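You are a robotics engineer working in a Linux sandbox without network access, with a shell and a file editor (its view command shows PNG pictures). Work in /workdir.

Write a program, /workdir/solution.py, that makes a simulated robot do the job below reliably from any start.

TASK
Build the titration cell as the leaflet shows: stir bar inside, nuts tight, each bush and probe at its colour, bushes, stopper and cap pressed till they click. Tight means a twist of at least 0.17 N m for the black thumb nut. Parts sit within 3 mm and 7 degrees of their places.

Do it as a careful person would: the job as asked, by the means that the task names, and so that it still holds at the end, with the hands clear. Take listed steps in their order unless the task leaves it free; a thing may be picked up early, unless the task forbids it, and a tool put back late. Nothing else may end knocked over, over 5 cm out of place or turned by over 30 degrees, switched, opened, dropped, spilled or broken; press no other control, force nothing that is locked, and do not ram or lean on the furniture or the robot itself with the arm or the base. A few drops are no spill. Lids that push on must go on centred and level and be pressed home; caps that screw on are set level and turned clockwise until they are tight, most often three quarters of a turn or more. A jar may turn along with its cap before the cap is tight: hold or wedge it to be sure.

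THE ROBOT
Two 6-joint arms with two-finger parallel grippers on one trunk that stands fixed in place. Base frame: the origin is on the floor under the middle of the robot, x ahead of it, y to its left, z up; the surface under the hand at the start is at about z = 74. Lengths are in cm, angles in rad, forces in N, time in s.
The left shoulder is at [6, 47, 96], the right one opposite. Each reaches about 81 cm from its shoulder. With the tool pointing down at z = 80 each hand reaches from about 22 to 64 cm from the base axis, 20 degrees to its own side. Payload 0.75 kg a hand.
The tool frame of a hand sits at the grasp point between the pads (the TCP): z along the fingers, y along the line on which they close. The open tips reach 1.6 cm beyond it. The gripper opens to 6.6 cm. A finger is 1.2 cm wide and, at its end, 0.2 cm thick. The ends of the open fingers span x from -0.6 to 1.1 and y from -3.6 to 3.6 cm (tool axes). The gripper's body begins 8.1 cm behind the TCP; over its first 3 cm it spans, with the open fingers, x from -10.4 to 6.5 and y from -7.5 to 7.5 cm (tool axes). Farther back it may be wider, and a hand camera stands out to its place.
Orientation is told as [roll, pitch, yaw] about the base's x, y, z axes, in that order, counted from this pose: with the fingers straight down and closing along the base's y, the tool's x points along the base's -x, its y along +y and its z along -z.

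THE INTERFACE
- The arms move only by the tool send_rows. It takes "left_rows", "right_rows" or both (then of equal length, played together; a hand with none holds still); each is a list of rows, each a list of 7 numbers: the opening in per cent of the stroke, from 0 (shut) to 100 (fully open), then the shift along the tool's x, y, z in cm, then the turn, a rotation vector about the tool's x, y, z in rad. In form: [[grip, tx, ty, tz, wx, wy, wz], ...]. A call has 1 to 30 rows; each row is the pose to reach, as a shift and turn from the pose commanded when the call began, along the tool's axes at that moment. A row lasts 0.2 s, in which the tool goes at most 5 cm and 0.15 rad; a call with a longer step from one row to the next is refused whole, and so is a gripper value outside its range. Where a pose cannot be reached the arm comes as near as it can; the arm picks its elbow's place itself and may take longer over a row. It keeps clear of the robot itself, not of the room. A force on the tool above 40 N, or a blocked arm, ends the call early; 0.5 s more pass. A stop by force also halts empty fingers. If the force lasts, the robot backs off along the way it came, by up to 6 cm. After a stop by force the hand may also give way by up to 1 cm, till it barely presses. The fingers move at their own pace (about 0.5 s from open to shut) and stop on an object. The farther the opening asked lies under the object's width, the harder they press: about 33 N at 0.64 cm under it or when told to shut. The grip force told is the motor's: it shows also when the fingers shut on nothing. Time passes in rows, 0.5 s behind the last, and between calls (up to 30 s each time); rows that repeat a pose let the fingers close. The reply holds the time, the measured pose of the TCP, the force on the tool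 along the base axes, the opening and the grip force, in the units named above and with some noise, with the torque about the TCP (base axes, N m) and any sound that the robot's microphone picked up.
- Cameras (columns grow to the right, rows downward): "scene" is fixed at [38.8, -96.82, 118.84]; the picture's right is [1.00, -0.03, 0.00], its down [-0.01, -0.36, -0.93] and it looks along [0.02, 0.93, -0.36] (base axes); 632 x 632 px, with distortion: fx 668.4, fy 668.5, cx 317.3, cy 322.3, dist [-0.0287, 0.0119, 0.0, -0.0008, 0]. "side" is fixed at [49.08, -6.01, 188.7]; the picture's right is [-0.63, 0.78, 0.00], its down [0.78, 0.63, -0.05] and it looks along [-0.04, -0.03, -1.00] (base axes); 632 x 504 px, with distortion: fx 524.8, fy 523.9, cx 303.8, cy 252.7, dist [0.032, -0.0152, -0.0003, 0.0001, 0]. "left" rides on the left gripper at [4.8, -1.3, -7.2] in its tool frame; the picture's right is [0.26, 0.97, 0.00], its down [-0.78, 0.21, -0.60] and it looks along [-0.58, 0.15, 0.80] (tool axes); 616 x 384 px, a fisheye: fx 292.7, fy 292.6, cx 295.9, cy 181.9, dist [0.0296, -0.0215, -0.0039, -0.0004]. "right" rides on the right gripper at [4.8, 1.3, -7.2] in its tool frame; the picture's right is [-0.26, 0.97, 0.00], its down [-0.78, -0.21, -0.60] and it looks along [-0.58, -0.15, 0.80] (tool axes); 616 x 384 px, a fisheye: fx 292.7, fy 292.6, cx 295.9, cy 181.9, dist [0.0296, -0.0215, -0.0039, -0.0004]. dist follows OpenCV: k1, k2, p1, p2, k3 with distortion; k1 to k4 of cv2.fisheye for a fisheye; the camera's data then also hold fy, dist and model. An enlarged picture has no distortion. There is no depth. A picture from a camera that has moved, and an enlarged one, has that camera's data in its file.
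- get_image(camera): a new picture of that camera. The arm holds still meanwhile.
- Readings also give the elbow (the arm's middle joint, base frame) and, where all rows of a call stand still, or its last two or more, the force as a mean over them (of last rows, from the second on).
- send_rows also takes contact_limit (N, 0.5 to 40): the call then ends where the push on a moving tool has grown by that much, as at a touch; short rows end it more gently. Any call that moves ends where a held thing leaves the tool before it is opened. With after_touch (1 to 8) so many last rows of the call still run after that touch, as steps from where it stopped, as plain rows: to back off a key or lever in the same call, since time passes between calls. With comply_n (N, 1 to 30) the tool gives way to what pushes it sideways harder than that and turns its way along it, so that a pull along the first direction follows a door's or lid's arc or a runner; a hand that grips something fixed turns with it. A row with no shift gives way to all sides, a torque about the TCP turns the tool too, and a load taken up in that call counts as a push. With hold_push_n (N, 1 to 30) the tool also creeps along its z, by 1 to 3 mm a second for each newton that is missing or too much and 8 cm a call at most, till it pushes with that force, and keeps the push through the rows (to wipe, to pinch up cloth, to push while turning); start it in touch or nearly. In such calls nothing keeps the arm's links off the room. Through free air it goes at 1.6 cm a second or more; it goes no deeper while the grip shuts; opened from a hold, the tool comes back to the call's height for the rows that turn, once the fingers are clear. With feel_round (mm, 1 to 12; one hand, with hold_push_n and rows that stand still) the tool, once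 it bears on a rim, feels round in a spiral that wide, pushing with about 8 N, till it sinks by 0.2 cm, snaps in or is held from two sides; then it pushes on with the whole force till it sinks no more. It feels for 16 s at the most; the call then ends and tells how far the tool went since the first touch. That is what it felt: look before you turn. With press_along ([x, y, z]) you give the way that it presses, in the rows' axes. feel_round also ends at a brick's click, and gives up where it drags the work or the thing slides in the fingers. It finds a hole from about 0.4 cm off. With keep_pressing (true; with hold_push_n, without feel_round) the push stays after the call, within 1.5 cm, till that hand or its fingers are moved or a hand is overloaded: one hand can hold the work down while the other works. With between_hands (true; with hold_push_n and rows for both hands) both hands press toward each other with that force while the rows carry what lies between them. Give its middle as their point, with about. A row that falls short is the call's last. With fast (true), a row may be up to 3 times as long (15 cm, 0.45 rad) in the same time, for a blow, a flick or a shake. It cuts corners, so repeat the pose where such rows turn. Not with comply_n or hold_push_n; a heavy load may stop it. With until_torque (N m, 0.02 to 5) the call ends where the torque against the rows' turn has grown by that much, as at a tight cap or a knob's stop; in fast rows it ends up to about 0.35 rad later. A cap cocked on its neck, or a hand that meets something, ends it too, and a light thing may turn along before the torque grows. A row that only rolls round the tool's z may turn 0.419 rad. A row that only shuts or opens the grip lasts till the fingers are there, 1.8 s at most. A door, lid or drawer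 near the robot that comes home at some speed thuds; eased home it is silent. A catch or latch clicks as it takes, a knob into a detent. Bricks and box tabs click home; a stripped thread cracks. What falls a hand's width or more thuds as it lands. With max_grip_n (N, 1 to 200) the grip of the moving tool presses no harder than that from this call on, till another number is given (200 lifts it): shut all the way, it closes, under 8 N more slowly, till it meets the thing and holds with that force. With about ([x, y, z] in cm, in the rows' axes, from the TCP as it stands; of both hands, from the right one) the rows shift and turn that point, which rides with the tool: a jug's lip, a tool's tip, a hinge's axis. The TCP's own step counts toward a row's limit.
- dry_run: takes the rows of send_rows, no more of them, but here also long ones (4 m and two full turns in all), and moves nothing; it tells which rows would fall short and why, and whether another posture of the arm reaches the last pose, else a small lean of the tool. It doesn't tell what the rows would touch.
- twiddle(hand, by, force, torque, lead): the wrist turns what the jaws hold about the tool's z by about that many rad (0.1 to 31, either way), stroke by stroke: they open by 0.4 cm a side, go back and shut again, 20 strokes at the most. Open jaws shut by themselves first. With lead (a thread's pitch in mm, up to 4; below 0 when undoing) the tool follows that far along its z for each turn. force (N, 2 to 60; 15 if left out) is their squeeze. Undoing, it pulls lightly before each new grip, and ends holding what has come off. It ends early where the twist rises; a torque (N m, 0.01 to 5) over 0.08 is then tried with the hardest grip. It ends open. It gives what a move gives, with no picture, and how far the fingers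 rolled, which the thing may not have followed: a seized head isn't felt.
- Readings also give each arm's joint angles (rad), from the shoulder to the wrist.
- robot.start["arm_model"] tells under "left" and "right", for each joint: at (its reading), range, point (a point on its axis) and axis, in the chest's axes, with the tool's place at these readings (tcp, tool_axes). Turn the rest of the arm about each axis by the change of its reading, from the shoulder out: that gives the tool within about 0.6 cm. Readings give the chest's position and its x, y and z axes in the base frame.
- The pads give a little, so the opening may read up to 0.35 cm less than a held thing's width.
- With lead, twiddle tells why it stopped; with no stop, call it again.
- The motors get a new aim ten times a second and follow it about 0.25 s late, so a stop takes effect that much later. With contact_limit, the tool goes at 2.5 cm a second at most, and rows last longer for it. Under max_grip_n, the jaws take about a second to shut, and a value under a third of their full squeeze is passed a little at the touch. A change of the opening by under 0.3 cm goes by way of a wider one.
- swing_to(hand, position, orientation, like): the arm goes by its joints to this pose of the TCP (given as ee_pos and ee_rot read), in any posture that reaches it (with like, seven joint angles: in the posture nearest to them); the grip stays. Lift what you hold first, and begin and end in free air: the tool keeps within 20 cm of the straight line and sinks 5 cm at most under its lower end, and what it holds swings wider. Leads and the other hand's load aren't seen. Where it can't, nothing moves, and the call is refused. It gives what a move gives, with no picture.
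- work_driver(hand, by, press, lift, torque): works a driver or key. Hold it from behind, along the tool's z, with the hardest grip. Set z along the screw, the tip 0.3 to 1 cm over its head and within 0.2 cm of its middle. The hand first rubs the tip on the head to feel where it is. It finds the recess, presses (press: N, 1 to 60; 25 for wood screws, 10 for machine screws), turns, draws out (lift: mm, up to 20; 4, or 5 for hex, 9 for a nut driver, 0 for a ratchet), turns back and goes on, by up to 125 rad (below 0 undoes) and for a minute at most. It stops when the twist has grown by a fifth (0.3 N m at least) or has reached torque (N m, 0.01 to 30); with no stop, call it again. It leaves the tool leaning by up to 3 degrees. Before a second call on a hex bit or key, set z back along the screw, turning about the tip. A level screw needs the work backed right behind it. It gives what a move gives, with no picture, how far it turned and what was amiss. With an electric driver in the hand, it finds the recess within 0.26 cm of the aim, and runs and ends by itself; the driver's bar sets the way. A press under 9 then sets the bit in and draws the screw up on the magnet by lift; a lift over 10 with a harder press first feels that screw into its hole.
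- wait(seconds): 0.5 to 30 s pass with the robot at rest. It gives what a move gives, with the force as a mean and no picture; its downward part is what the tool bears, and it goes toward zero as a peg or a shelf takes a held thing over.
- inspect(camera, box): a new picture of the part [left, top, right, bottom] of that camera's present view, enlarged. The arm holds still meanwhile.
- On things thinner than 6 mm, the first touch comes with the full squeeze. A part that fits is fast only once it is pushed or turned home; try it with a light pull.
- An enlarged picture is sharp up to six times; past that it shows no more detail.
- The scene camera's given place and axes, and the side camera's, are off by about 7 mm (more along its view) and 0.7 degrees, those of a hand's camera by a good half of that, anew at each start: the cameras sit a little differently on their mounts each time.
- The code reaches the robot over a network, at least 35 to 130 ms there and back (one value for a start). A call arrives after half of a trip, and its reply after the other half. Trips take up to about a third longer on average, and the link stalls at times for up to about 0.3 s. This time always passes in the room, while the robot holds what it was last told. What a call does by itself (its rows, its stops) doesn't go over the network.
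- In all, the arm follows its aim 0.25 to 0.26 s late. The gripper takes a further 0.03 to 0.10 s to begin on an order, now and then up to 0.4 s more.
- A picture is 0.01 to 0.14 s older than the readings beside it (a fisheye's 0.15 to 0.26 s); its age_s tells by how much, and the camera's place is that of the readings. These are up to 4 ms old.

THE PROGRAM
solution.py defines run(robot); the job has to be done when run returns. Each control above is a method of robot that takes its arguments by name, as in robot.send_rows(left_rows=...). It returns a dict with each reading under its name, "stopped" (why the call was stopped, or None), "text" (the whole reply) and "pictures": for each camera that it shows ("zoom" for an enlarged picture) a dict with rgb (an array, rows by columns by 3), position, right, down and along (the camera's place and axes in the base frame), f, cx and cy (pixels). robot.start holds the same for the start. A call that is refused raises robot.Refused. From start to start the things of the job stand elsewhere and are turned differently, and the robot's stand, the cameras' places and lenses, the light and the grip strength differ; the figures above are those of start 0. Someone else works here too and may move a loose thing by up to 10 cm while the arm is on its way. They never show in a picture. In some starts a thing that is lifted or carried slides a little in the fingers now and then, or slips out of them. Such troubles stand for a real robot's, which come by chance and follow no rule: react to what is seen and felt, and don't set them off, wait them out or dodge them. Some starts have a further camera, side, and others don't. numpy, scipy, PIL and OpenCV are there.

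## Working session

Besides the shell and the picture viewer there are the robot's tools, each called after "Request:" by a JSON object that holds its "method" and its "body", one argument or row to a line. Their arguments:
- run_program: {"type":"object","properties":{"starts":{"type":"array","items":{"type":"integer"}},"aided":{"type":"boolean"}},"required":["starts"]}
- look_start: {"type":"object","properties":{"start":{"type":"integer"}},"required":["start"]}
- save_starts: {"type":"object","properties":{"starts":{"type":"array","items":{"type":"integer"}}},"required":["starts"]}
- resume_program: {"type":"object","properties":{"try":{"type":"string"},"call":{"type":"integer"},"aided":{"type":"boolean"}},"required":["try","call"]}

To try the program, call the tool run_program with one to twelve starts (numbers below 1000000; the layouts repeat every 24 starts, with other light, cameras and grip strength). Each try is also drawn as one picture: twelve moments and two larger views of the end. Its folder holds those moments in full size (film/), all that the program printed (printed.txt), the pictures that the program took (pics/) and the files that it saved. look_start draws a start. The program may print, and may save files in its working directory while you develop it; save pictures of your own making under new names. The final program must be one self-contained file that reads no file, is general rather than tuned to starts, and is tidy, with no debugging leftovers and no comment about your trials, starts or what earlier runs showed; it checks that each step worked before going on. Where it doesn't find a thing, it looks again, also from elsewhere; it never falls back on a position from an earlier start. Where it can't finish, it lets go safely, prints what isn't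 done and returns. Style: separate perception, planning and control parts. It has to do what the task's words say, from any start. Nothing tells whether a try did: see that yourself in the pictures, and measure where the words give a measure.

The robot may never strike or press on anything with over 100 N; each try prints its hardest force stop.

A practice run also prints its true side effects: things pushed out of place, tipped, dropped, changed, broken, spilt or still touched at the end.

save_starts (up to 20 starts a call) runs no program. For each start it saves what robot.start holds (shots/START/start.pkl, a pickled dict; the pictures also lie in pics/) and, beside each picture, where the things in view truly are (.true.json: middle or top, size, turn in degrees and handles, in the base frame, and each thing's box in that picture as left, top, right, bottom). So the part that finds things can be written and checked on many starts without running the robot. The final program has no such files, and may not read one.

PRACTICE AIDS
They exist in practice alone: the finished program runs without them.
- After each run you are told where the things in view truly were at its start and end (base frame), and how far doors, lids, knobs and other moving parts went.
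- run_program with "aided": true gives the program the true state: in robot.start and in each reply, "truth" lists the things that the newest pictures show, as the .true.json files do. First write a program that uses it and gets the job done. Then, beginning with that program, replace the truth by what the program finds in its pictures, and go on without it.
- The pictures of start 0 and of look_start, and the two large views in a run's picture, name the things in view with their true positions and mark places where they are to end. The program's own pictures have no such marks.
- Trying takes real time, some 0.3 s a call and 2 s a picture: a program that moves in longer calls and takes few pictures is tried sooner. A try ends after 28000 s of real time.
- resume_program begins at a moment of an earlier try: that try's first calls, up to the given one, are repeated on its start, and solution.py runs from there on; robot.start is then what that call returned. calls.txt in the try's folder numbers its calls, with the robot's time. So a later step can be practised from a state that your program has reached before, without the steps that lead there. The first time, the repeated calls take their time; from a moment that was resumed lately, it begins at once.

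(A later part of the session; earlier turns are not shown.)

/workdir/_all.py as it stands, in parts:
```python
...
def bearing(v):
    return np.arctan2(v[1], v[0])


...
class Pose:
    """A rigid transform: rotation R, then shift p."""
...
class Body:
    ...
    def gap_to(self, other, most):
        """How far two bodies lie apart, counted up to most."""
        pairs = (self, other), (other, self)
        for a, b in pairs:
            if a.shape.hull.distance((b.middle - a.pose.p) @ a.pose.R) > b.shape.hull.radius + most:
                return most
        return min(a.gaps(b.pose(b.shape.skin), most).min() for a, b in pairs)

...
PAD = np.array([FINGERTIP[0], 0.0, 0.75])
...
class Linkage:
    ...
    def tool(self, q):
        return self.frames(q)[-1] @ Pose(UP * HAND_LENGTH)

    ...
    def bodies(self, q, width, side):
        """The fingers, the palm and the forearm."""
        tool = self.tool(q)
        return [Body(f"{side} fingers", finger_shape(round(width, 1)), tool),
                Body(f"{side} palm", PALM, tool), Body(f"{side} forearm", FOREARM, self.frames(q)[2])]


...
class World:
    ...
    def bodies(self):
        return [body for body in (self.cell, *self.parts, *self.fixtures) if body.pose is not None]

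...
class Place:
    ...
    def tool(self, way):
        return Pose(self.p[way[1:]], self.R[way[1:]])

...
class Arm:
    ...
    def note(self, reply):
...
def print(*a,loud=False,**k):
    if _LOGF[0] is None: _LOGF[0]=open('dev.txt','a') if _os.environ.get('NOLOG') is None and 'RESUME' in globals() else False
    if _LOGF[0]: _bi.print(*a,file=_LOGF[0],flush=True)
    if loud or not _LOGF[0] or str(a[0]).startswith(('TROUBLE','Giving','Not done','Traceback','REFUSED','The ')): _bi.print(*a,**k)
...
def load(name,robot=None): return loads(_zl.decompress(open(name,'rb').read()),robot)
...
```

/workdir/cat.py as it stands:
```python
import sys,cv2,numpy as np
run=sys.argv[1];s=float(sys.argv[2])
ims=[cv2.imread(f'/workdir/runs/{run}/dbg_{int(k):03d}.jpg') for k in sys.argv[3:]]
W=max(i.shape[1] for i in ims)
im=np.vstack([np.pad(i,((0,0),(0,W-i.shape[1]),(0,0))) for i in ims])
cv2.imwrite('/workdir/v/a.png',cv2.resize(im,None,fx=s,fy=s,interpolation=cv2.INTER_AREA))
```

```bash
cd /workdir; for s in 1 8 11 12; do echo "## $s"; grep -E "^  (tw|height|friction)|nut$" runs/029_start$s/dev.txt | cut -c1-100 | tr '\n' ';' | sed 's/  */ /g'; echo; done; for s in 1 8; do echo "## $s"; grep -E "^   \(|released|^leg (red p|cap)" runs/029_start$s/dev.txt | sed 's/85\.//g;s/90\.//g;s/  */ /g' | cut -c1-420; done
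```

```text
## 1
[192] t=235 cpu=36 left thumb nut;[247] t=299 cpu=41 right thumb nut; height 0.59; height 0.62; friction left [0.07 0. 0. 0.02 0. 0.11]; tw 6@-40 8@-47 11@-53 10@-60 16@-66 14@-72 85.7; tw 18@-73 24@-75 18@-78 28@-78 25@-79 12@-79 85.7; tw 10@-79 14@-79 23@-80 30@-81 26@-81 8@-82 85.7; tw 16@-82 9@-82 22@-82 24@-82 31@-83 85.7;[523] t=757 cpu=52 left thumb nut; height 0.0; friction right [0.05 0. 0. 0.01 0.07 0.09]; tw 3@-48 12@-55 6@-62 13@-69 7@-75 16@-82 85.8; tw 8@-89 12@-96 9@-103 16@-109 6@-116 15@-122 85.8; tw 10@-122 14@-128 19@-134 19@-140 18@-146 19@-153 85.8; tw 6@-153 16@-157 21@-163 22@-169 18@-176 20@178 85.8; tw 12@178 21@173 20@168 27@162 10@156 20@149 85.8; tw 17@149 23@146 16@140 27@134 24@128 24@123 85.8; tw 15@123 26@118 23@113 26@112 24@112 11@112 85.8; tw 15@112 19@112 35@112 30@112 19@112 6@112 85.8; tw 10@112 9@112 35@112 85.8;[632] t=888 cpu=57 right thumb nut;
## 8
[153] t=195 cpu=32 left thumb nut;[209] t=259 cpu=38 right thumb nut; height 0.61; height 0.64; friction right [0.01 0.02 0. 0.04 0.07 0.09]; tw 24@19 25@13 35@7 13@1 18@1 16@1 85.7; tw 27@1 11@1 28@1 29@0 27@-1 16@-1 85.7; tw 25@-1 15@-1 12@-1 32@-2 85.7;[390] t=625 cpu=47 left thumb nut; height 0.01; friction right [0. 0.04 0. 0.02 0. 0.01]; tw 11@-138 5@-144 15@-151 16@-158 14@-164 16@-171 85.8; tw 16@-177 13@177 20@170 17@164 27@157 20@151 85.8; tw 14@150 18@146 24@140 17@134 25@127 22@121 85.8; tw 14@121 26@118 21@112 27@105 24@99 27@92 85.8; tw 23@92 24@89 28@83 40@79 33@75 28@75 85.7;[458] t=705 cpu=50 right thumb nut;
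## 11
[178] t=223 cpu=33 left thumb nut;[236] t=297 cpu=41 right thumb nut; height 0.62; height 0.64; friction right [0.07 0.01 0. 0.02 0.01 0. ]; tw 19@-58 18@-59 22@-60 16@-65 35@-70 40@-75 85.7; tw 19@-75 41@-78 85.7;[406] t=655 cpu=50 left thumb nut; height 0.01; friction right [0. 0.02 0.01 0. 0.01 0. ]; tw 16@-11 9@-17 13@-23 16@-30 13@-37 21@-43 85.8; tw 23@-48 28@-54 32@-60 28@-61 17@-61 30@-61 85.7;[452] t=708 cpu=53 right thumb nut;
## 12
[142] t=191 cpu=30 left thumb nut;[172] t=232 cpu=33 right thumb nut; height 0.63; height 0.63; friction left [0.02 0. 0.02 0.05 0.02 0.06]; tw 12@53 25@47 15@41 18@40 25@39 16@39 85.7; tw 18@39 11@39 18@39 33@36 31@35 25@34 85.7; tw 25@34 13@34 13@34 31@34 85.7;[372] t=639 cpu=44 left thumb nut; height 0.03; friction right [0.08 0. 0.02 0.03 0.06 0.06]; tw 6@39 12@33 5@26 10@18 19@12 13@5 85.8; tw 11@4 18@-3 15@-9 15@-15 21@-21 22@-27 85.7; tw 8@-28 25@-30 25@-36 27@-41 31@-46 24@-48 85.7; tw 37@-48 30@-49 85.7;[433] t=716 cpu=48 right thumb nut;
## 1
leg red probe [('right', 28, np.float64(3.7))]
 (3,-2)[1/0 0/0 F7] (3,-4)[1/0 0/0 F8] (3,-6)[1/0 0/1 F10]
 (3,2)[1/0 0/2 F10] (3,4)[1/0 0/1 F8] (3,6)[1/0 0/2 F7]
 (0.5,2)POP[1/2 1/3 F-0] (3,0)SNAP[1/0 0/3 F8]
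 released 0 1/0 0/0 2
 (3,-2)[1/0 0/0 F9] (3,-4)[1/0 0/0 F10] (3,-6)[1/0 0/2 F7]
 (3,-2)[1/0 0/3 F12] (3,-4)[1/0 0/3 F10] (3,-6)[1/0 0/3 F9]
 (6,-2)[1/0 0/3 F12] (6,-4)[1/0 0/3 F10] (6,-6)[1/0 0/3 F10]
 released 0 1/0 0/0 2
 (0.5,2)[1/0 1/1 F1] (0.5,4)POP[1/0 2/1 F-6] (3,0)SNAP[1/0 0/0 F9]
 (3,2)[1/0 0/0 F8] (3,4)[1/0 0/0 F6] (3,6)POP[1/0 0/0 F3] (3,0)SNAP[1/0 0/2 F8]
 (3,2)[1/0 0/2 F10] (3,4)POP[1/1 0/2 F3] (3,0)SNAP[1/0 0/2 F8]
 released 0 1/0 0/0 2
 (3,-2)[1/0 0/0 F10] (3,-4)[1/0 0/0 F10] (3,-6)[1/0 0/0 F8]
 (6,-2)[1/0 0/1 F12] (6,-4)[1/0 0/1 F12] (6,-6)[1/0 0/1 F10]
 (3,2)[1/0 0/2 F9] (3,4)[1/0 0/0 F4] (3,6)[1/0 0/2 F6]
 released 0 1/0 0/0 2
 (3,2)[1/0 0/0 F8] (3,4)[1/0 0/0 F3] (3,6)POP[1/3 1/3 F4] (3,0)SNAP[1/0 0/2 F6]
 (0.5,-2)[1/0 0/0 F5] (0.5,-4)[1/0 0/0 F8] (0.5,-6)[1/0 0/2 F5]
 (6,2)[1/0 0/2 F12] (6,4)[1/0 0/2 F11] (6,6)[1/0 0/0 F13]
 released -1 1/0 0/0 1
 (3,-2)SNAP[1/0 0/0 F9] (3,-4)[1/0 0/0 F7] (3,-6)[1/0 0/1 F8]
 (0.5,2)POP[1/0 0/0 F2] (3,0)SNAP[1/0 0/1 F10]
 (3,2)[1/0 0/1 F9] (3,4)[1/0 0/1 F4] (3,6)POP[2/5 1/5 F4] (3,0)SNAP[1/0 0/4 F9]
 released -1 1/0 0/0 1
leg cap [('right', 42, np.float64(3.9))]
 (3,-2)POP[1/0 2/0 F8] (3,0)SNAP[1/0 2/1 F11]
 (3,2)[1/0 3/1 F7] (3,4)POP[1/0 2/0 F5] (3,0)SNAP[1/0 3/0 F7]
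 (0.5,2)[1/0 3/0 F0] (0.5,4)[1/0 3/1 F0] (0.5,6)POP[4/3 91.0/3 F-7] (3,0)SNAP[1/0 3/1 F10]
 released 0 1/0 3/0 2
 (3,-2)POP[1/0 3/1 F7] (3,0)[1/0 2/1 F7] (6,0)[1/0 2/1 F10] (10,0)[1/0 2/1 F16] (14,0)[1/1 2/2 F21] (10,-3)[1/1 2/3 F19] (10,3)[1/0 2/2 F18] STUCK (0,4)[3/3 91.3/2 F-5] (0,4)[4/2 91.4/2 F-8] (0,0)[2/1 91.3/3 F1] (3,0)[1/0 2/1 F9] (6,0)[1/0 2/0 F10] (10,0)[1/1 2/1 F15] (14,0)[1/1 2/2 F21]
 (3,-2)[1/0 3/3 F6] (3,-4)[1/0 3/3 F8] (3,-6)[1/1 3/3 F9]
 (6,-2)[1/1 2/2 F10] (6,-4)SNAP[1/2 2/3 F10] (6,-6)POP[1/2 2/4 F16]
 released 0 2/0 4/0 1
 (0.5,2)[2/0 6/0 F0] (0.5,4)[2/1 6/1 F-1] (0.5,6)[7/4 91.1/4 F-8]
 (3,2)[1/0 2/1 F6] (3,4)[1/0 2/1 F6] (3,6)[1/0 3/1 F6]
 (3,2)SNAP[1/0 3/0 F6] (3,4)[1/0 3/0 F3] (3,6)POP[1/0 3/0 F10]
 released 1 1/0 3/0 2
 (3,-2)POP[1/0 2/1 F9] (3,0)SNAP[1/0 3/1 F11]
 (6,-2)POP[1/1 2/1 F11] (3,0)[1/0 2/2 F10] (6,0)[1/1 2/2 F9] (10,0)[1/1 2/2 F16] (14,0)[1/1 2/2 F23] (10,-3)[1/2 2/3 F15] (10,3)[1/0 2/2 F16] STUCK (0,4)[7/3 9/1 F-7] (0,4)[86.1/1 91.5/1 F-6] (0,0)[2/0 91.3/2 F2] (3,0)[1/0 2/2 F8] (6,0)[1/0 2/1 F11] (10,0)[1/1 2/2 F15] (14,0)[1/1 2/2 F22]
 (3,2)SNAP[1/0 3/2 F9] (3,4)[1/0 3/1 F8] (3,6)[1/0 3/0 F4]
 released 0 1/0 3/0 2
 (3,2)[1/0 3/1 F9] (3,4)POP[1/1 3/2 F7] (3,0)[1/0 2/1 F7] (6,0)[1/1 2/1 F8] (10,0)SNAP[1/1 2/2 F16]
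 (0.5,-2)POP[1/0 3/2 F3] (3,0)SNAP[1/0 3/2 F6]
 (6,2)POP[1/0 2/1 F14] (3,0)[1/0 2/1 F6] (6,0)[1/0 2/1 F13] (10,0)[1/1 2/1 F17] (14,0)[1/1 2/4 F21] (10,-3)[1/2 2/4 F15] (10,3)[1/1 2/3 F14] STUCK (0,4)[6/4 91.5/3 F-5] (0,4)[6/5 91.6/3 F-5] (0,0)[2/1 5/3 F-0] (3,0)[1/0 2/1 F10] (6,0)[1/0 2/1 F13] (10,0)[1/1 2/2 F17] (14,0)[1/1 2/4 F20]
 released 0 2/0 4/0 1
 (3,-2)[1/0 2/0 F9] (3,-4)SNAP[1/0 2/1 F11] (3,-6)POP[1/1 2/2 F13]
 (0.5,2)SNAP[1/0 3/0 F1] (0.5,4)POP[3/2 5/2 F2] (0.5,6)[5/3 9/3 F-6]
 (3,2)[1/0 2/2 F8] (3,4)[1/1 3/2 F7] (3,6)[1/1 3/2 F5]
 released 0 2/0 4/0 2
## 8
leg red probe [('right', 20, np.float64(3.7))]
 (3,2)[1/0 0/0 F6] (3,4)[1/0 0/2 F6] (3,6)POP[2/5 1/5 F2] (3,0)SNAP[1/0 0/3 F6]
 (3,2)[1/0 0/3 F6] (3,4)[1/0 0/3 F3] (3,6)[1/1 0/4 F7]
 (6,2)[1/0 0/4 F13] (6,4)[1/0 0/4 F14] (6,6)[1/0 0/4 F6]
 released 0 1/0 0/0 2
 (6,2)[1/0 0/0 F11] (6,4)[1/0 0/0 F11] (6,6)[1/1 0/4 F11]
 (6,2)[1/0 0/4 F14] (6,4)[1/0 0/4 F10] (6,6)[1/1 0/4 F9]
 (0.5,-2)[1/0 0/1 F5] (0.5,-4)[1/0 0/0 F5] (0.5,-6)[1/0 0/2 F5]
 released 0 1/0 0/0 2
 (3,2)POP[1/0 0/0 F10] (3,0)SNAP[1/0 0/2 F8]
 (0.5,2)POP[1/1 3/1 F-6] (3,0)SNAP[1/0 0/1 F8]
 (0.5,-2)[1/0 0/1 F6] (0.5,-4)[1/0 0/0 F3] (0.5,-6)[1/0 0/3 F5]
 released 0 1/0 0/0 2
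 (6,-2)[1/0 0/0 F11] (6,-4)[1/0 0/0 F14] (6,-6)[1/1 0/4 F11]
 (0.5,-2)[1/0 0/3 F11] (0.5,-4)[1/0 0/3 F5] (0.5,-6)[1/0 0/3 F8]
 (6,-2)[1/0 0/3 F13] (6,-4)[1/0 0/3 F12] (6,-6)[1/0 0/3 F13]
 released 0 1/0 0/0 2
 (0.5,2)POP[1/0 2/0 F-5] (3,0)SNAP[1/0 0/0 F10]
 (6,2)[1/0 0/0 F12] (6,4)[1/0 0/0 F12] (6,6)[1/1 0/4 F5]
 (6,2)[1/0 0/3 F13] (6,4)[1/0 0/3 F14] (6,6)[1/1 0/4 F8]
 released 0 1/0 0/0 2
 (0.5,2)POP[1/0 1/0 F-5] (3,0)SNAP[1/0 0/1 F9]
 (6,-2)[1/0 0/0 F9] (6,-4)[1/0 0/2 F11] (6,-6)[1/1 0/4 F11]
 (3,2)[1/0 0/2 F7] (3,4)[1/0 0/1 F6] (3,6)[1/1 0/4 F6]
 released 0 1/0 0/0 2
leg cap [('right', 35, np.float64(3.7))]
 (3,2)POP[1/0 2/0 F9] (3,0)SNAP[1/0 3/0 F7]
 (3,2)[1/0 3/0 F7] (3,4)[1/1 3/1 F3] (3,6)[1/0 3/2 F3]
 (6,2)POP[1/0 2/1 F10] (3,0)[1/0 2/0 F8] (6,0)[1/0 2/0 F13] (10,0)[1/0 2/1 F18] (14,0)[1/1 2/4 F18] (10,-3)[1/2 2/5 F16] (10,3)[1/1 2/3 F14] STUCK (0,4)[8/3 9/2 F-8] (0,4)[86.1/0 91.7/2 F-5] (0,0)[2/0 91.4/3 F0] (3,0)[1/1 3/2 F5] (6,0)[1/1 2/2 F11] (10,0)[1/1 2/3 F13] (14,0)[1/1 2/3 F17]
 released 0 2/0 4/0 2
 (6,2)SNAP[1/0 3/0 F12] (6,4)[1/0 3/0 F10] (6,6)POP[1/0 2/1 F9]
 (6,2)SNAP[1/0 3/0 F10] (6,4)POP[1/0 2/0 F10] (6,6)[1/0 2/1 F10]
 (0.5,-2)[1/0 2/1 F5] (0.5,-4)[1/2 3/2 F5] (0.5,-6)[1/2 3/3 F7]
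 released 0 1/0 3/0 2
 (3,2)[1/0 3/1 F7] (3,4)[1/0 3/2 F3] (3,6)[1/0 3/3 F2]
 (0.5,2)[1/0 3/3 F0] (0.5,4)POP[1/3 4/3 F1] (3,0)[1/0 2/1 F9] (6,0)[1/0 2/1 F12] (10,0)[1/1 2/2 F14] (14,0)[1/1 2/4 F20] (10,-3)[1/1 2/5 F15] (10,3)[1/1 2/4 F15] STUCK (0,4)[3/1 9/1 F-6] (0,4)[5/3 91.3/2 F-8] (0,0)[2/1 91.1/3 F-1] (3,0)POP[1/1 2/2 F6] (6,0)SNAP[1/1 2/2 F9] (10,0)[1/1 2/3 F14] (14,0)[1/0 2/3 F20]
 (0.5,-2)[1/1 3/3 F5] (0.5,-4)[1/1 3/3 F6] (0.5,-6)[1/2 3/3 F8]
 released 0 2/0 4/0 2
 (6,-2)[1/0 2/1 F11] (6,-4)[1/1 2/2 F12] (6,-6)[1/1 2/3 F14]
 (0.5,-2)SNAP[1/0 3/4 F6] (0.5,-4)[1/0 3/3 F8] (0.5,-6)POP[1/2 3/3 F6]
 (6,-2)[1/0 2/3 F14] (6,-4)[1/1 2/3 F12] (6,-6)[1/1 2/3 F12]
 released 0 2/0 4/0 2
 (0.5,2)[2/0 5/1 F1] (0.5,4)[3/2 6/2 F0] (0.5,6)[4/4 8/3 F-6]
 (6,2)[1/0 2/1 F11] (6,4)[1/0 2/0 F9] (6,6)[1/0 2/0 F8]
 (6,2)[1/0 2/1 F8] (6,4)[1/0 2/1 F6] (6,6)SNAP[1/0 3/0 F8]
 released 0 1/0 3/0 3
 (0.5,2)[1/0 3/0 F1] (0.5,4)[1/0 5/3 F0] (0.5,6)POP[4/5 9/4 F-5] (3,0)SNAP[1/0 3/1 F9]
 (6,-2)POP[1/1 2/2 F11] (3,0)SNAP[1/0 3/2 F9]
 (3,2)[1/0 3/1 F7] (3,4)[1/0 3/2 F0] (3,6)POP[3/4 4/4 F2] (3,0)[1/0 2/2 F7] (6,0)SNAP[1/0 3/0 F13]
 released 0 1/0 3/0 3
```

```bash
cd /workdir; export OMP_NUM_THREADS=1; cat > t45.py <<'E'
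from dev import *
R='runs/'+sys.argv[1];a,b=int(sys.argv[3]),int(sys.argv[4])
job=load(f'{R}/state_{int(sys.argv[2]):04d}.bin');P={p.name:p for p in job.world.parts};arms={x.side:x for x in job.arms}
L=pickle.load(open(R+'/log.pkl','rb'))
for e in L:
    if a<=e['n']<=b and 'r' in e and e['name']=='send_rows':
        r=e['r'];side=list(e['kw'])[0][:-5];arm=arms[side];arm.note(r);_,_,_,bp,bR=e['before'][side];arm.bias=Pose(bp,bR)
        g=sorted((round(m.gap_to(f,3.0),2),m.name.split()[1],f.name) for m in arm.bodies() for f in job.world.bodies)[:5]
        print(e['n'],r.get('heard'),'hd %.0f lean %.0f'%(np.degrees(bearing(-arm.tool.R[:,0])),np.degrees(np.pi-arm.tool.tilt)),arm.tool(PAD),[(float(x),y,z) for x,y,z in g])
E
python3 t45.py 027_start1 937 858 861; python3 cat.py 027_start1 1.0 51; for s in 11 12; do echo "## $s"; grep -E "^   \(|released|^leg (red p|cap)" runs/029_start$s/dev.txt | sed 's/85\.//g;s/90\.//g;s/  */ /g' | grep -E "POP|SNAP|leg|released" | cut -c1-330; done;  grep -A40 "^leg cap" runs/029_start*/dev.txt | grep -E "HEARD|cap$" | head -0; for s in 1 8 11 12; do awk '/^leg cap/{f=1} f&&/HEARD/{printf "%s:%s%s ",$2,$3,($4=="send_rows"?"":$4)} f&&/\] t=/{print $1; exit}' runs/029_start$s/dev.txt; done
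```

```text
858 None hd 38 lean 28 [55.48 -6.81 90.98] [(0.37, 'fingers', 'red probe'), (2.33, 'fingers', 'green probe'), (2.35, 'fingers', 'yellow probe'), (2.42, 'fingers', 'stopper'), (2.97, 'fingers', 'lid')]
859 pop hd 39 lean 28 [55.53 -6.79 89.24] [(-0.04, 'fingers', 'red probe'), (1.49, 'fingers', 'stopper'), (1.62, 'fingers', 'red bush'), (1.68, 'fingers', 'green probe'), (1.68, 'fingers', 'lid')]
860 None hd 38 lean 28 [55.43 -6.78 87.75] [(-0.02, 'fingers', 'red probe'), (0.47, 'fingers', 'red bush'), (1.23, 'fingers', 'green probe'), (1.32, 'fingers', 'yellow probe'), (1.38, 'fingers', 'lid')]
861 None hd 38 lean 28 [55.43 -6.78 87.76] [(-0.02, 'fingers', 'red probe'), (0.48, 'fingers', 'red bush'), (1.23, 'fingers', 'green probe'), (1.31, 'fingers', 'yellow probe'), (1.39, 'fingers', 'lid')]
## 11
leg red probe [('right', 20, np.float64(3.7))]
 (0.5,2)POP[1/1 1/1 F-2] (3,0)SNAP[1/0 0/2 F6]
 released 0 1/0 0/0 2
 released 0 1/0 0/0 2
 released 0 1/0 0/0 2
 (0.5,2)POP[1/0 1/0 F-3] (3,0)SNAP[1/0 0/0 F9]
 (0.5,2)POP[1/1 2/1 F-6] (3,0)SNAP[1/0 0/1 F6]
 released 0 1/0 0/0 2
 released 0 1/0 0/0 2
 (0.5,2)POP[2/2 2/3 F-7] (3,0)[1/1 0/3 F10] (6,0)SNAP[1/0 0/3 F9]
 released 0 1/0 0/0 2
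leg cap [('right', 20, np.float64(4.3))]
 (0.5,2)[1/0 4/1 F1] (0.5,4)POP[3/3 5/3 F1] (3,0)SNAP[1/0 3/0 F7]
 (6,-2)POP[1/1 2/1 F12] (3,0)SNAP[1/0 2/2 F12]
 (6,-2)POP[1/2 3/3 F10] (3,0)[1/0 3/2 F7] (6,0)[1/0 2/2 F13] (10,0)[1/0 2/2 F17] (14,0)[1/1 2/2 F20] (10,-3)[1/1 2/3 F15] (10,3)[1/0 2/1 F16] STUCK (0,4)[4/4 6/3 F-6] (0,4)[6/5 8/4 F-8] (0,0)[2/2 8/4 F-2] (3,0)[1/0 2/1 F7] (6,0)[1/0 2/1 F10] (10,0)[1/0 2/1 F17] (14,0)[1/0 2/1 F19]
 released 0 1/0 3/0 2
 (6,2)POP[1/0 2/1 F10] (3,0)SNAP[1/0 3/1 F9]
 (3,2)POP[1/0 2/1 F5] (3,0)[1/0 2/1 F10] (6,0)[1/1 2/2 F8] (10,0)[1/1 2/2 F15] (14,0)[1/1 2/2 F20] (10,-3)[1/2 2/4 F16] (10,3)[1/0 2/1 F16] STUCK (0,4)SNAP[1/0 4/2 F-5] (0,4)POP[3/3 8/3 F-7] (0,0)[2/1 8/3 F-2] (3,0)SNAP[1/0 3/0 F7] (6,0)[1/0 3/0 F8] (10,0)POP[1/0 2/0 F17] (14,0)[1/1 2/1 F21]
 released 0 2/0 4/0 2
 (0.5,-2)SNAP[1/0 3/2 F9] (0.5,-4)POP[1/0 3/2 F7] (0.5,-6)SNAP[1/0 3/2 F10]
 released -1 1/0 3/0 2
 released 0 2/0 4/0 2
 (6,-2)SNAP[1/1 3/2 F10] (6,-4)POP[1/1 2/2 F14] (6,-6)[1/1 2/3 F12]
 (0.5,-2)SNAP[1/0 3/2 F6] (0.5,-4)[1/0 3/2 F6] (0.5,-6)POP[1/1 3/2 F7]
 released 0 2/0 4/0 2
 (0.5,2)SNAP[1/0 3/1 F1] (0.5,4)[1/0 3/3 F1] (0.5,6)POP[4/5 6/4 F-6]
 (6,-2)[1/1 2/2 F10] (6,-4)POP[1/1 2/2 F14] (3,0)[1/0 2/2 F10] (6,0)[1/0 2/2 F10] (10,0)[1/0 2/1 F13] (14,0)[1/1 2/2 F17] (10,-3)[1/1 2/2 F15] (10,3)SNAP[1/0 2/1 F15]
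 released 0 1/0 3/0 2
## 12
leg red probe [('right', 28, np.float64(3.6))]
 released 0 1/0 0/0 2
 (3,2)[1/0 0/0 F9] (3,4)POP[1/0 0/1 F4] (3,0)SNAP[1/0 0/3 F5]
 (3,2)[1/0 0/3 F8] (3,4)POP[1/3 1/3 F4] (3,0)SNAP[1/0 0/3 F7]
 released 0 1/0 0/0 2
 (0.5,2)POP[1/0 2/1 F3] (3,0)SNAP[1/0 0/1 F8]
 (0.5,2)POP[1/1 1/1 F1] (3,0)SNAP[1/0 0/1 F11]
 released -1 1/0 0/0 1
 (3,2)SNAP[1/0 0/0 F12] (3,4)[1/0 0/1 F6] (3,6)[1/1 0/4 F11]
 (0.5,-2)POP[1/0 0/0 F10] (3,0)SNAP[1/0 0/1 F11]
 released 0 1/0 0/0 2
 released -1 1/0 0/0 1
 (3,2)SNAP[1/0 0/0 F9] (3,4)[1/0 0/1 F6] (3,6)POP[2/7 2/7 F4]
 (3,-2)SNAP[1/0 0/2 F7] (3,-4)[1/0 0/0 F5] (3,-6)[1/0 0/1 F7]
 released 0 1/0 0/0 2
leg cap [('right', 48, np.float64(4.6))]
 (6,-2)POP[1/0 2/0 F13] (3,0)[1/0 2/1 F9] (6,0)[1/0 2/1 F12] (10,0)[1/0 2/1 F17] (14,0)[1/1 2/2 F20] (10,-3)[1/1 2/2 F18] (10,3)[1/0 2/3 F15] STUCK (0,4)[6/1 8/0 F-7] (0,4)[7/2 91.0/1 F-8] (0,0)[2/1 91.0/1 F-2] (3,0)[1/1 3/2 F6] (6,0)[1/0 2/2 F11] (10,0)[1/1 2/2 F15] (14,0)[1/1 2/2 F19]
 released 0 2/0 4/0 2
 (3,2)SNAP[1/0 3/1 F9] (3,4)[1/0 3/1 F6] (3,6)[1/0 3/1 F4]
 (3,2)[1/0 3/2 F6] (3,4)[1/0 3/2 F5] (3,6)POP[1/1 4/1 F4] (3,0)[1/0 2/1 F6] (6,0)[1/0 3/1 F11] (10,0)[1/0 2/1 F14] (14,0)[1/1 2/2 F19] (10,-3)[1/1 2/3 F14] (10,3)[1/0 2/2 F16] STUCK (0,4)[1/1 7/2 F-6] (0,4)[4/0 91.0/1 F-7] (0,0)[2/0 91.0/0 F-2] (3,0)[1/2 3/2 F7] (6,0)[1/1 2/2 F9] (10,0)[1/1 2/2 F14] (14,0)[1/1 2/3 F19]
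 (0.5,-2)SNAP[1/0 3/3 F4] (0.5,-4)[1/0 3/3 F7] (0.5,-6)POP[1/1 3/3 F5]
 released 1 1/0 3/0 3
 (3,-2)[1/0 3/1 F9] (3,-4)POP[1/0 2/0 F9] (3,0)SNAP[1/0 3/0 F7]
 released -1 2/0 4/0 2
 (0.5,-2)[1/0 3/2 F4] (0.5,-4)[1/0 2/1 F6] (0.5,-6)SNAP[1/0 3/0 F6]
 released 0 1/0 3/0 3
 (6,2)POP[1/0 2/2 F10] (3,0)[1/0 2/1 F9] (6,0)[1/0 2/1 F12] (10,0)[1/1 2/2 F16] (14,0)[1/1 2/3 F20] (10,-3)[1/1 2/3 F16] (10,3)SNAP[1/0 2/3 F16]
 (0.5,-2)[1/0 3/2 F6] (0.5,-4)POP[1/1 2/2 F5] (3,0)[1/1 3/2 F7] (6,0)[1/0 2/2 F10] (10,0)[1/1 2/2 F14] (14,0)[1/1 2/3 F19] (10,-3)[1/1 2/3 F15] (10,3)[1/0 2/3 F14] STUCK (0,4)[4/1 7/2 F-8] (0,4)[5/0 91.0/1 F-6] (0,0)[2/0 91.0/1 F-2] (3,0)[1/2 3/3 F5] (6,0)[1/1 2/3 F10] (10,0)[1/1 2/2 F14] (14,0)[1/1 2/3 F21]
 (3,2)SNAP[1/0 3/3 F7] (3,4)[1/0 3/2 F4] (3,6)[1/0 3/1 F2]
 released 0 1/0 3/0 3
 (3,-2)POP[1/0 2/0 F7] (3,0)[1/0 2/0 F8] (6,0)SNAP[1/0 3/0 F11]
 (0.5,-2)[1/0 3/0 F7] (0.5,-4)[1/0 3/0 F6] (0.5,-6)POP[1/0 2/0 F7] (3,0)SNAP[1/0 3/0 F8]
 released 0 1/0 3/0 3
873:snap [878]
676:pop 678:snap 684:snap [687]
685:snap,pop 701:snap [706]
673:snap,pop 695:snap [699]
```

View /workdir/v/a.png

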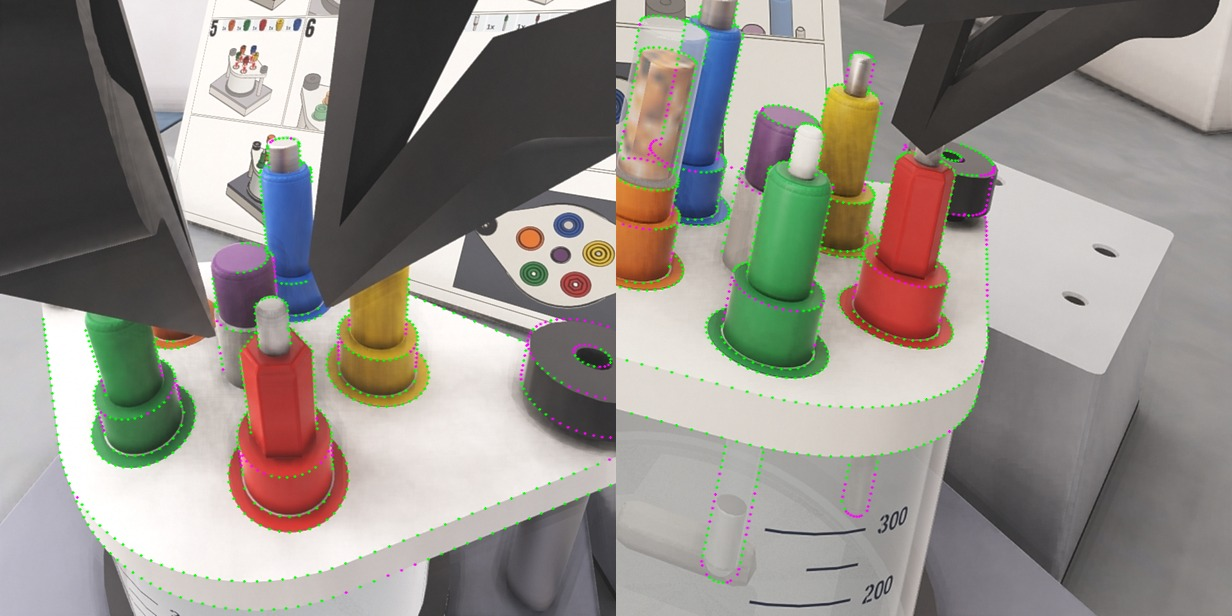

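```bash
cd /workdir; for s in 1 8 11 12; do awk '/HEARD/{x=$3 ($4=="send_rows"?"":$4); gsub("snap","S",x); gsub("pop","p",x); printf "%s ",x} /\] t=/{printf "| "}' runs/029_start$s/dev.txt; echo; done; python3 - <<'E'
import pickle
L=pickle.load(open('runs/027_start1/log.pkl','rb'))
for e in L:
    if e['n'] in(858,859,860) and 'r' in e: print(e['n'],e['r']['time'],len(e['kw']['right_rows']))
print(L[859]['r']['text'][:900])
E
```

```text
| | | | | | | S | S | | p S p S p S p S p S p S p S p S p p S | S | p S p S p S p S p S p S p S p S p S p S p S S p S p 
| | | | | | | S | S | | p S p S p S p S p S | p S S | p S p S p S p S p p S S p S p S p S p S 
| | | | | | | S | S | | p S p S p S p S | S,p S | p S p S p S p S p S p S p S p S p S p S p S p p S 
| | | | | | | S | S | | p S p S p S p S p S p S p S p S p S | S,p S | p S p S p S p S p S p S p S p S p S 
858 1411.6 5
859 1413.2 5
860 1414.7 4
time: 1411.6
left_ee_pos: [42.22, 12.25, 98.88]
left_ee_rot: [-0.004, -0.944, -0.78]
left_ft_force: [0.2, -1.0, 0.7]
left_wrist_torque: [-0.01, 0.0, 0.01]
left_gripper_width: 2.79
left_gripper_force: 0.0
left_joint angles: [0.756, 0.068, 0.0, 2.023, 0.213, 0.11, -0.227]
left_elbow: [11.92, 41.62, 125.56]
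right_ee_pos: [55.45, -6.74, 91.8]
right_ee_rot: [-0.017, -0.478, 0.661]
right_ft_force: [2.1, 1.6, 4.7]
right_wrist_torque: [-0.27, 0.21, 0.01]
right_gripper_width: 1.26
right_gripper_force: 32.7
right_joint angles: [0.693, 0.756, 0.0, 0.958, -0.038, 0.951, 0.051]
right_elbow: [25.03, -30.87, 113.91]
right joints allow a turn about the tool's z of: [2.967, -2.967]
chest position: [0.0, -0.01, 96.02]
chest axes: [[1.0, 0.0, 0.0], [0.0, 1.0, 0.0], [0.0, 0.0, 1.0]]
```

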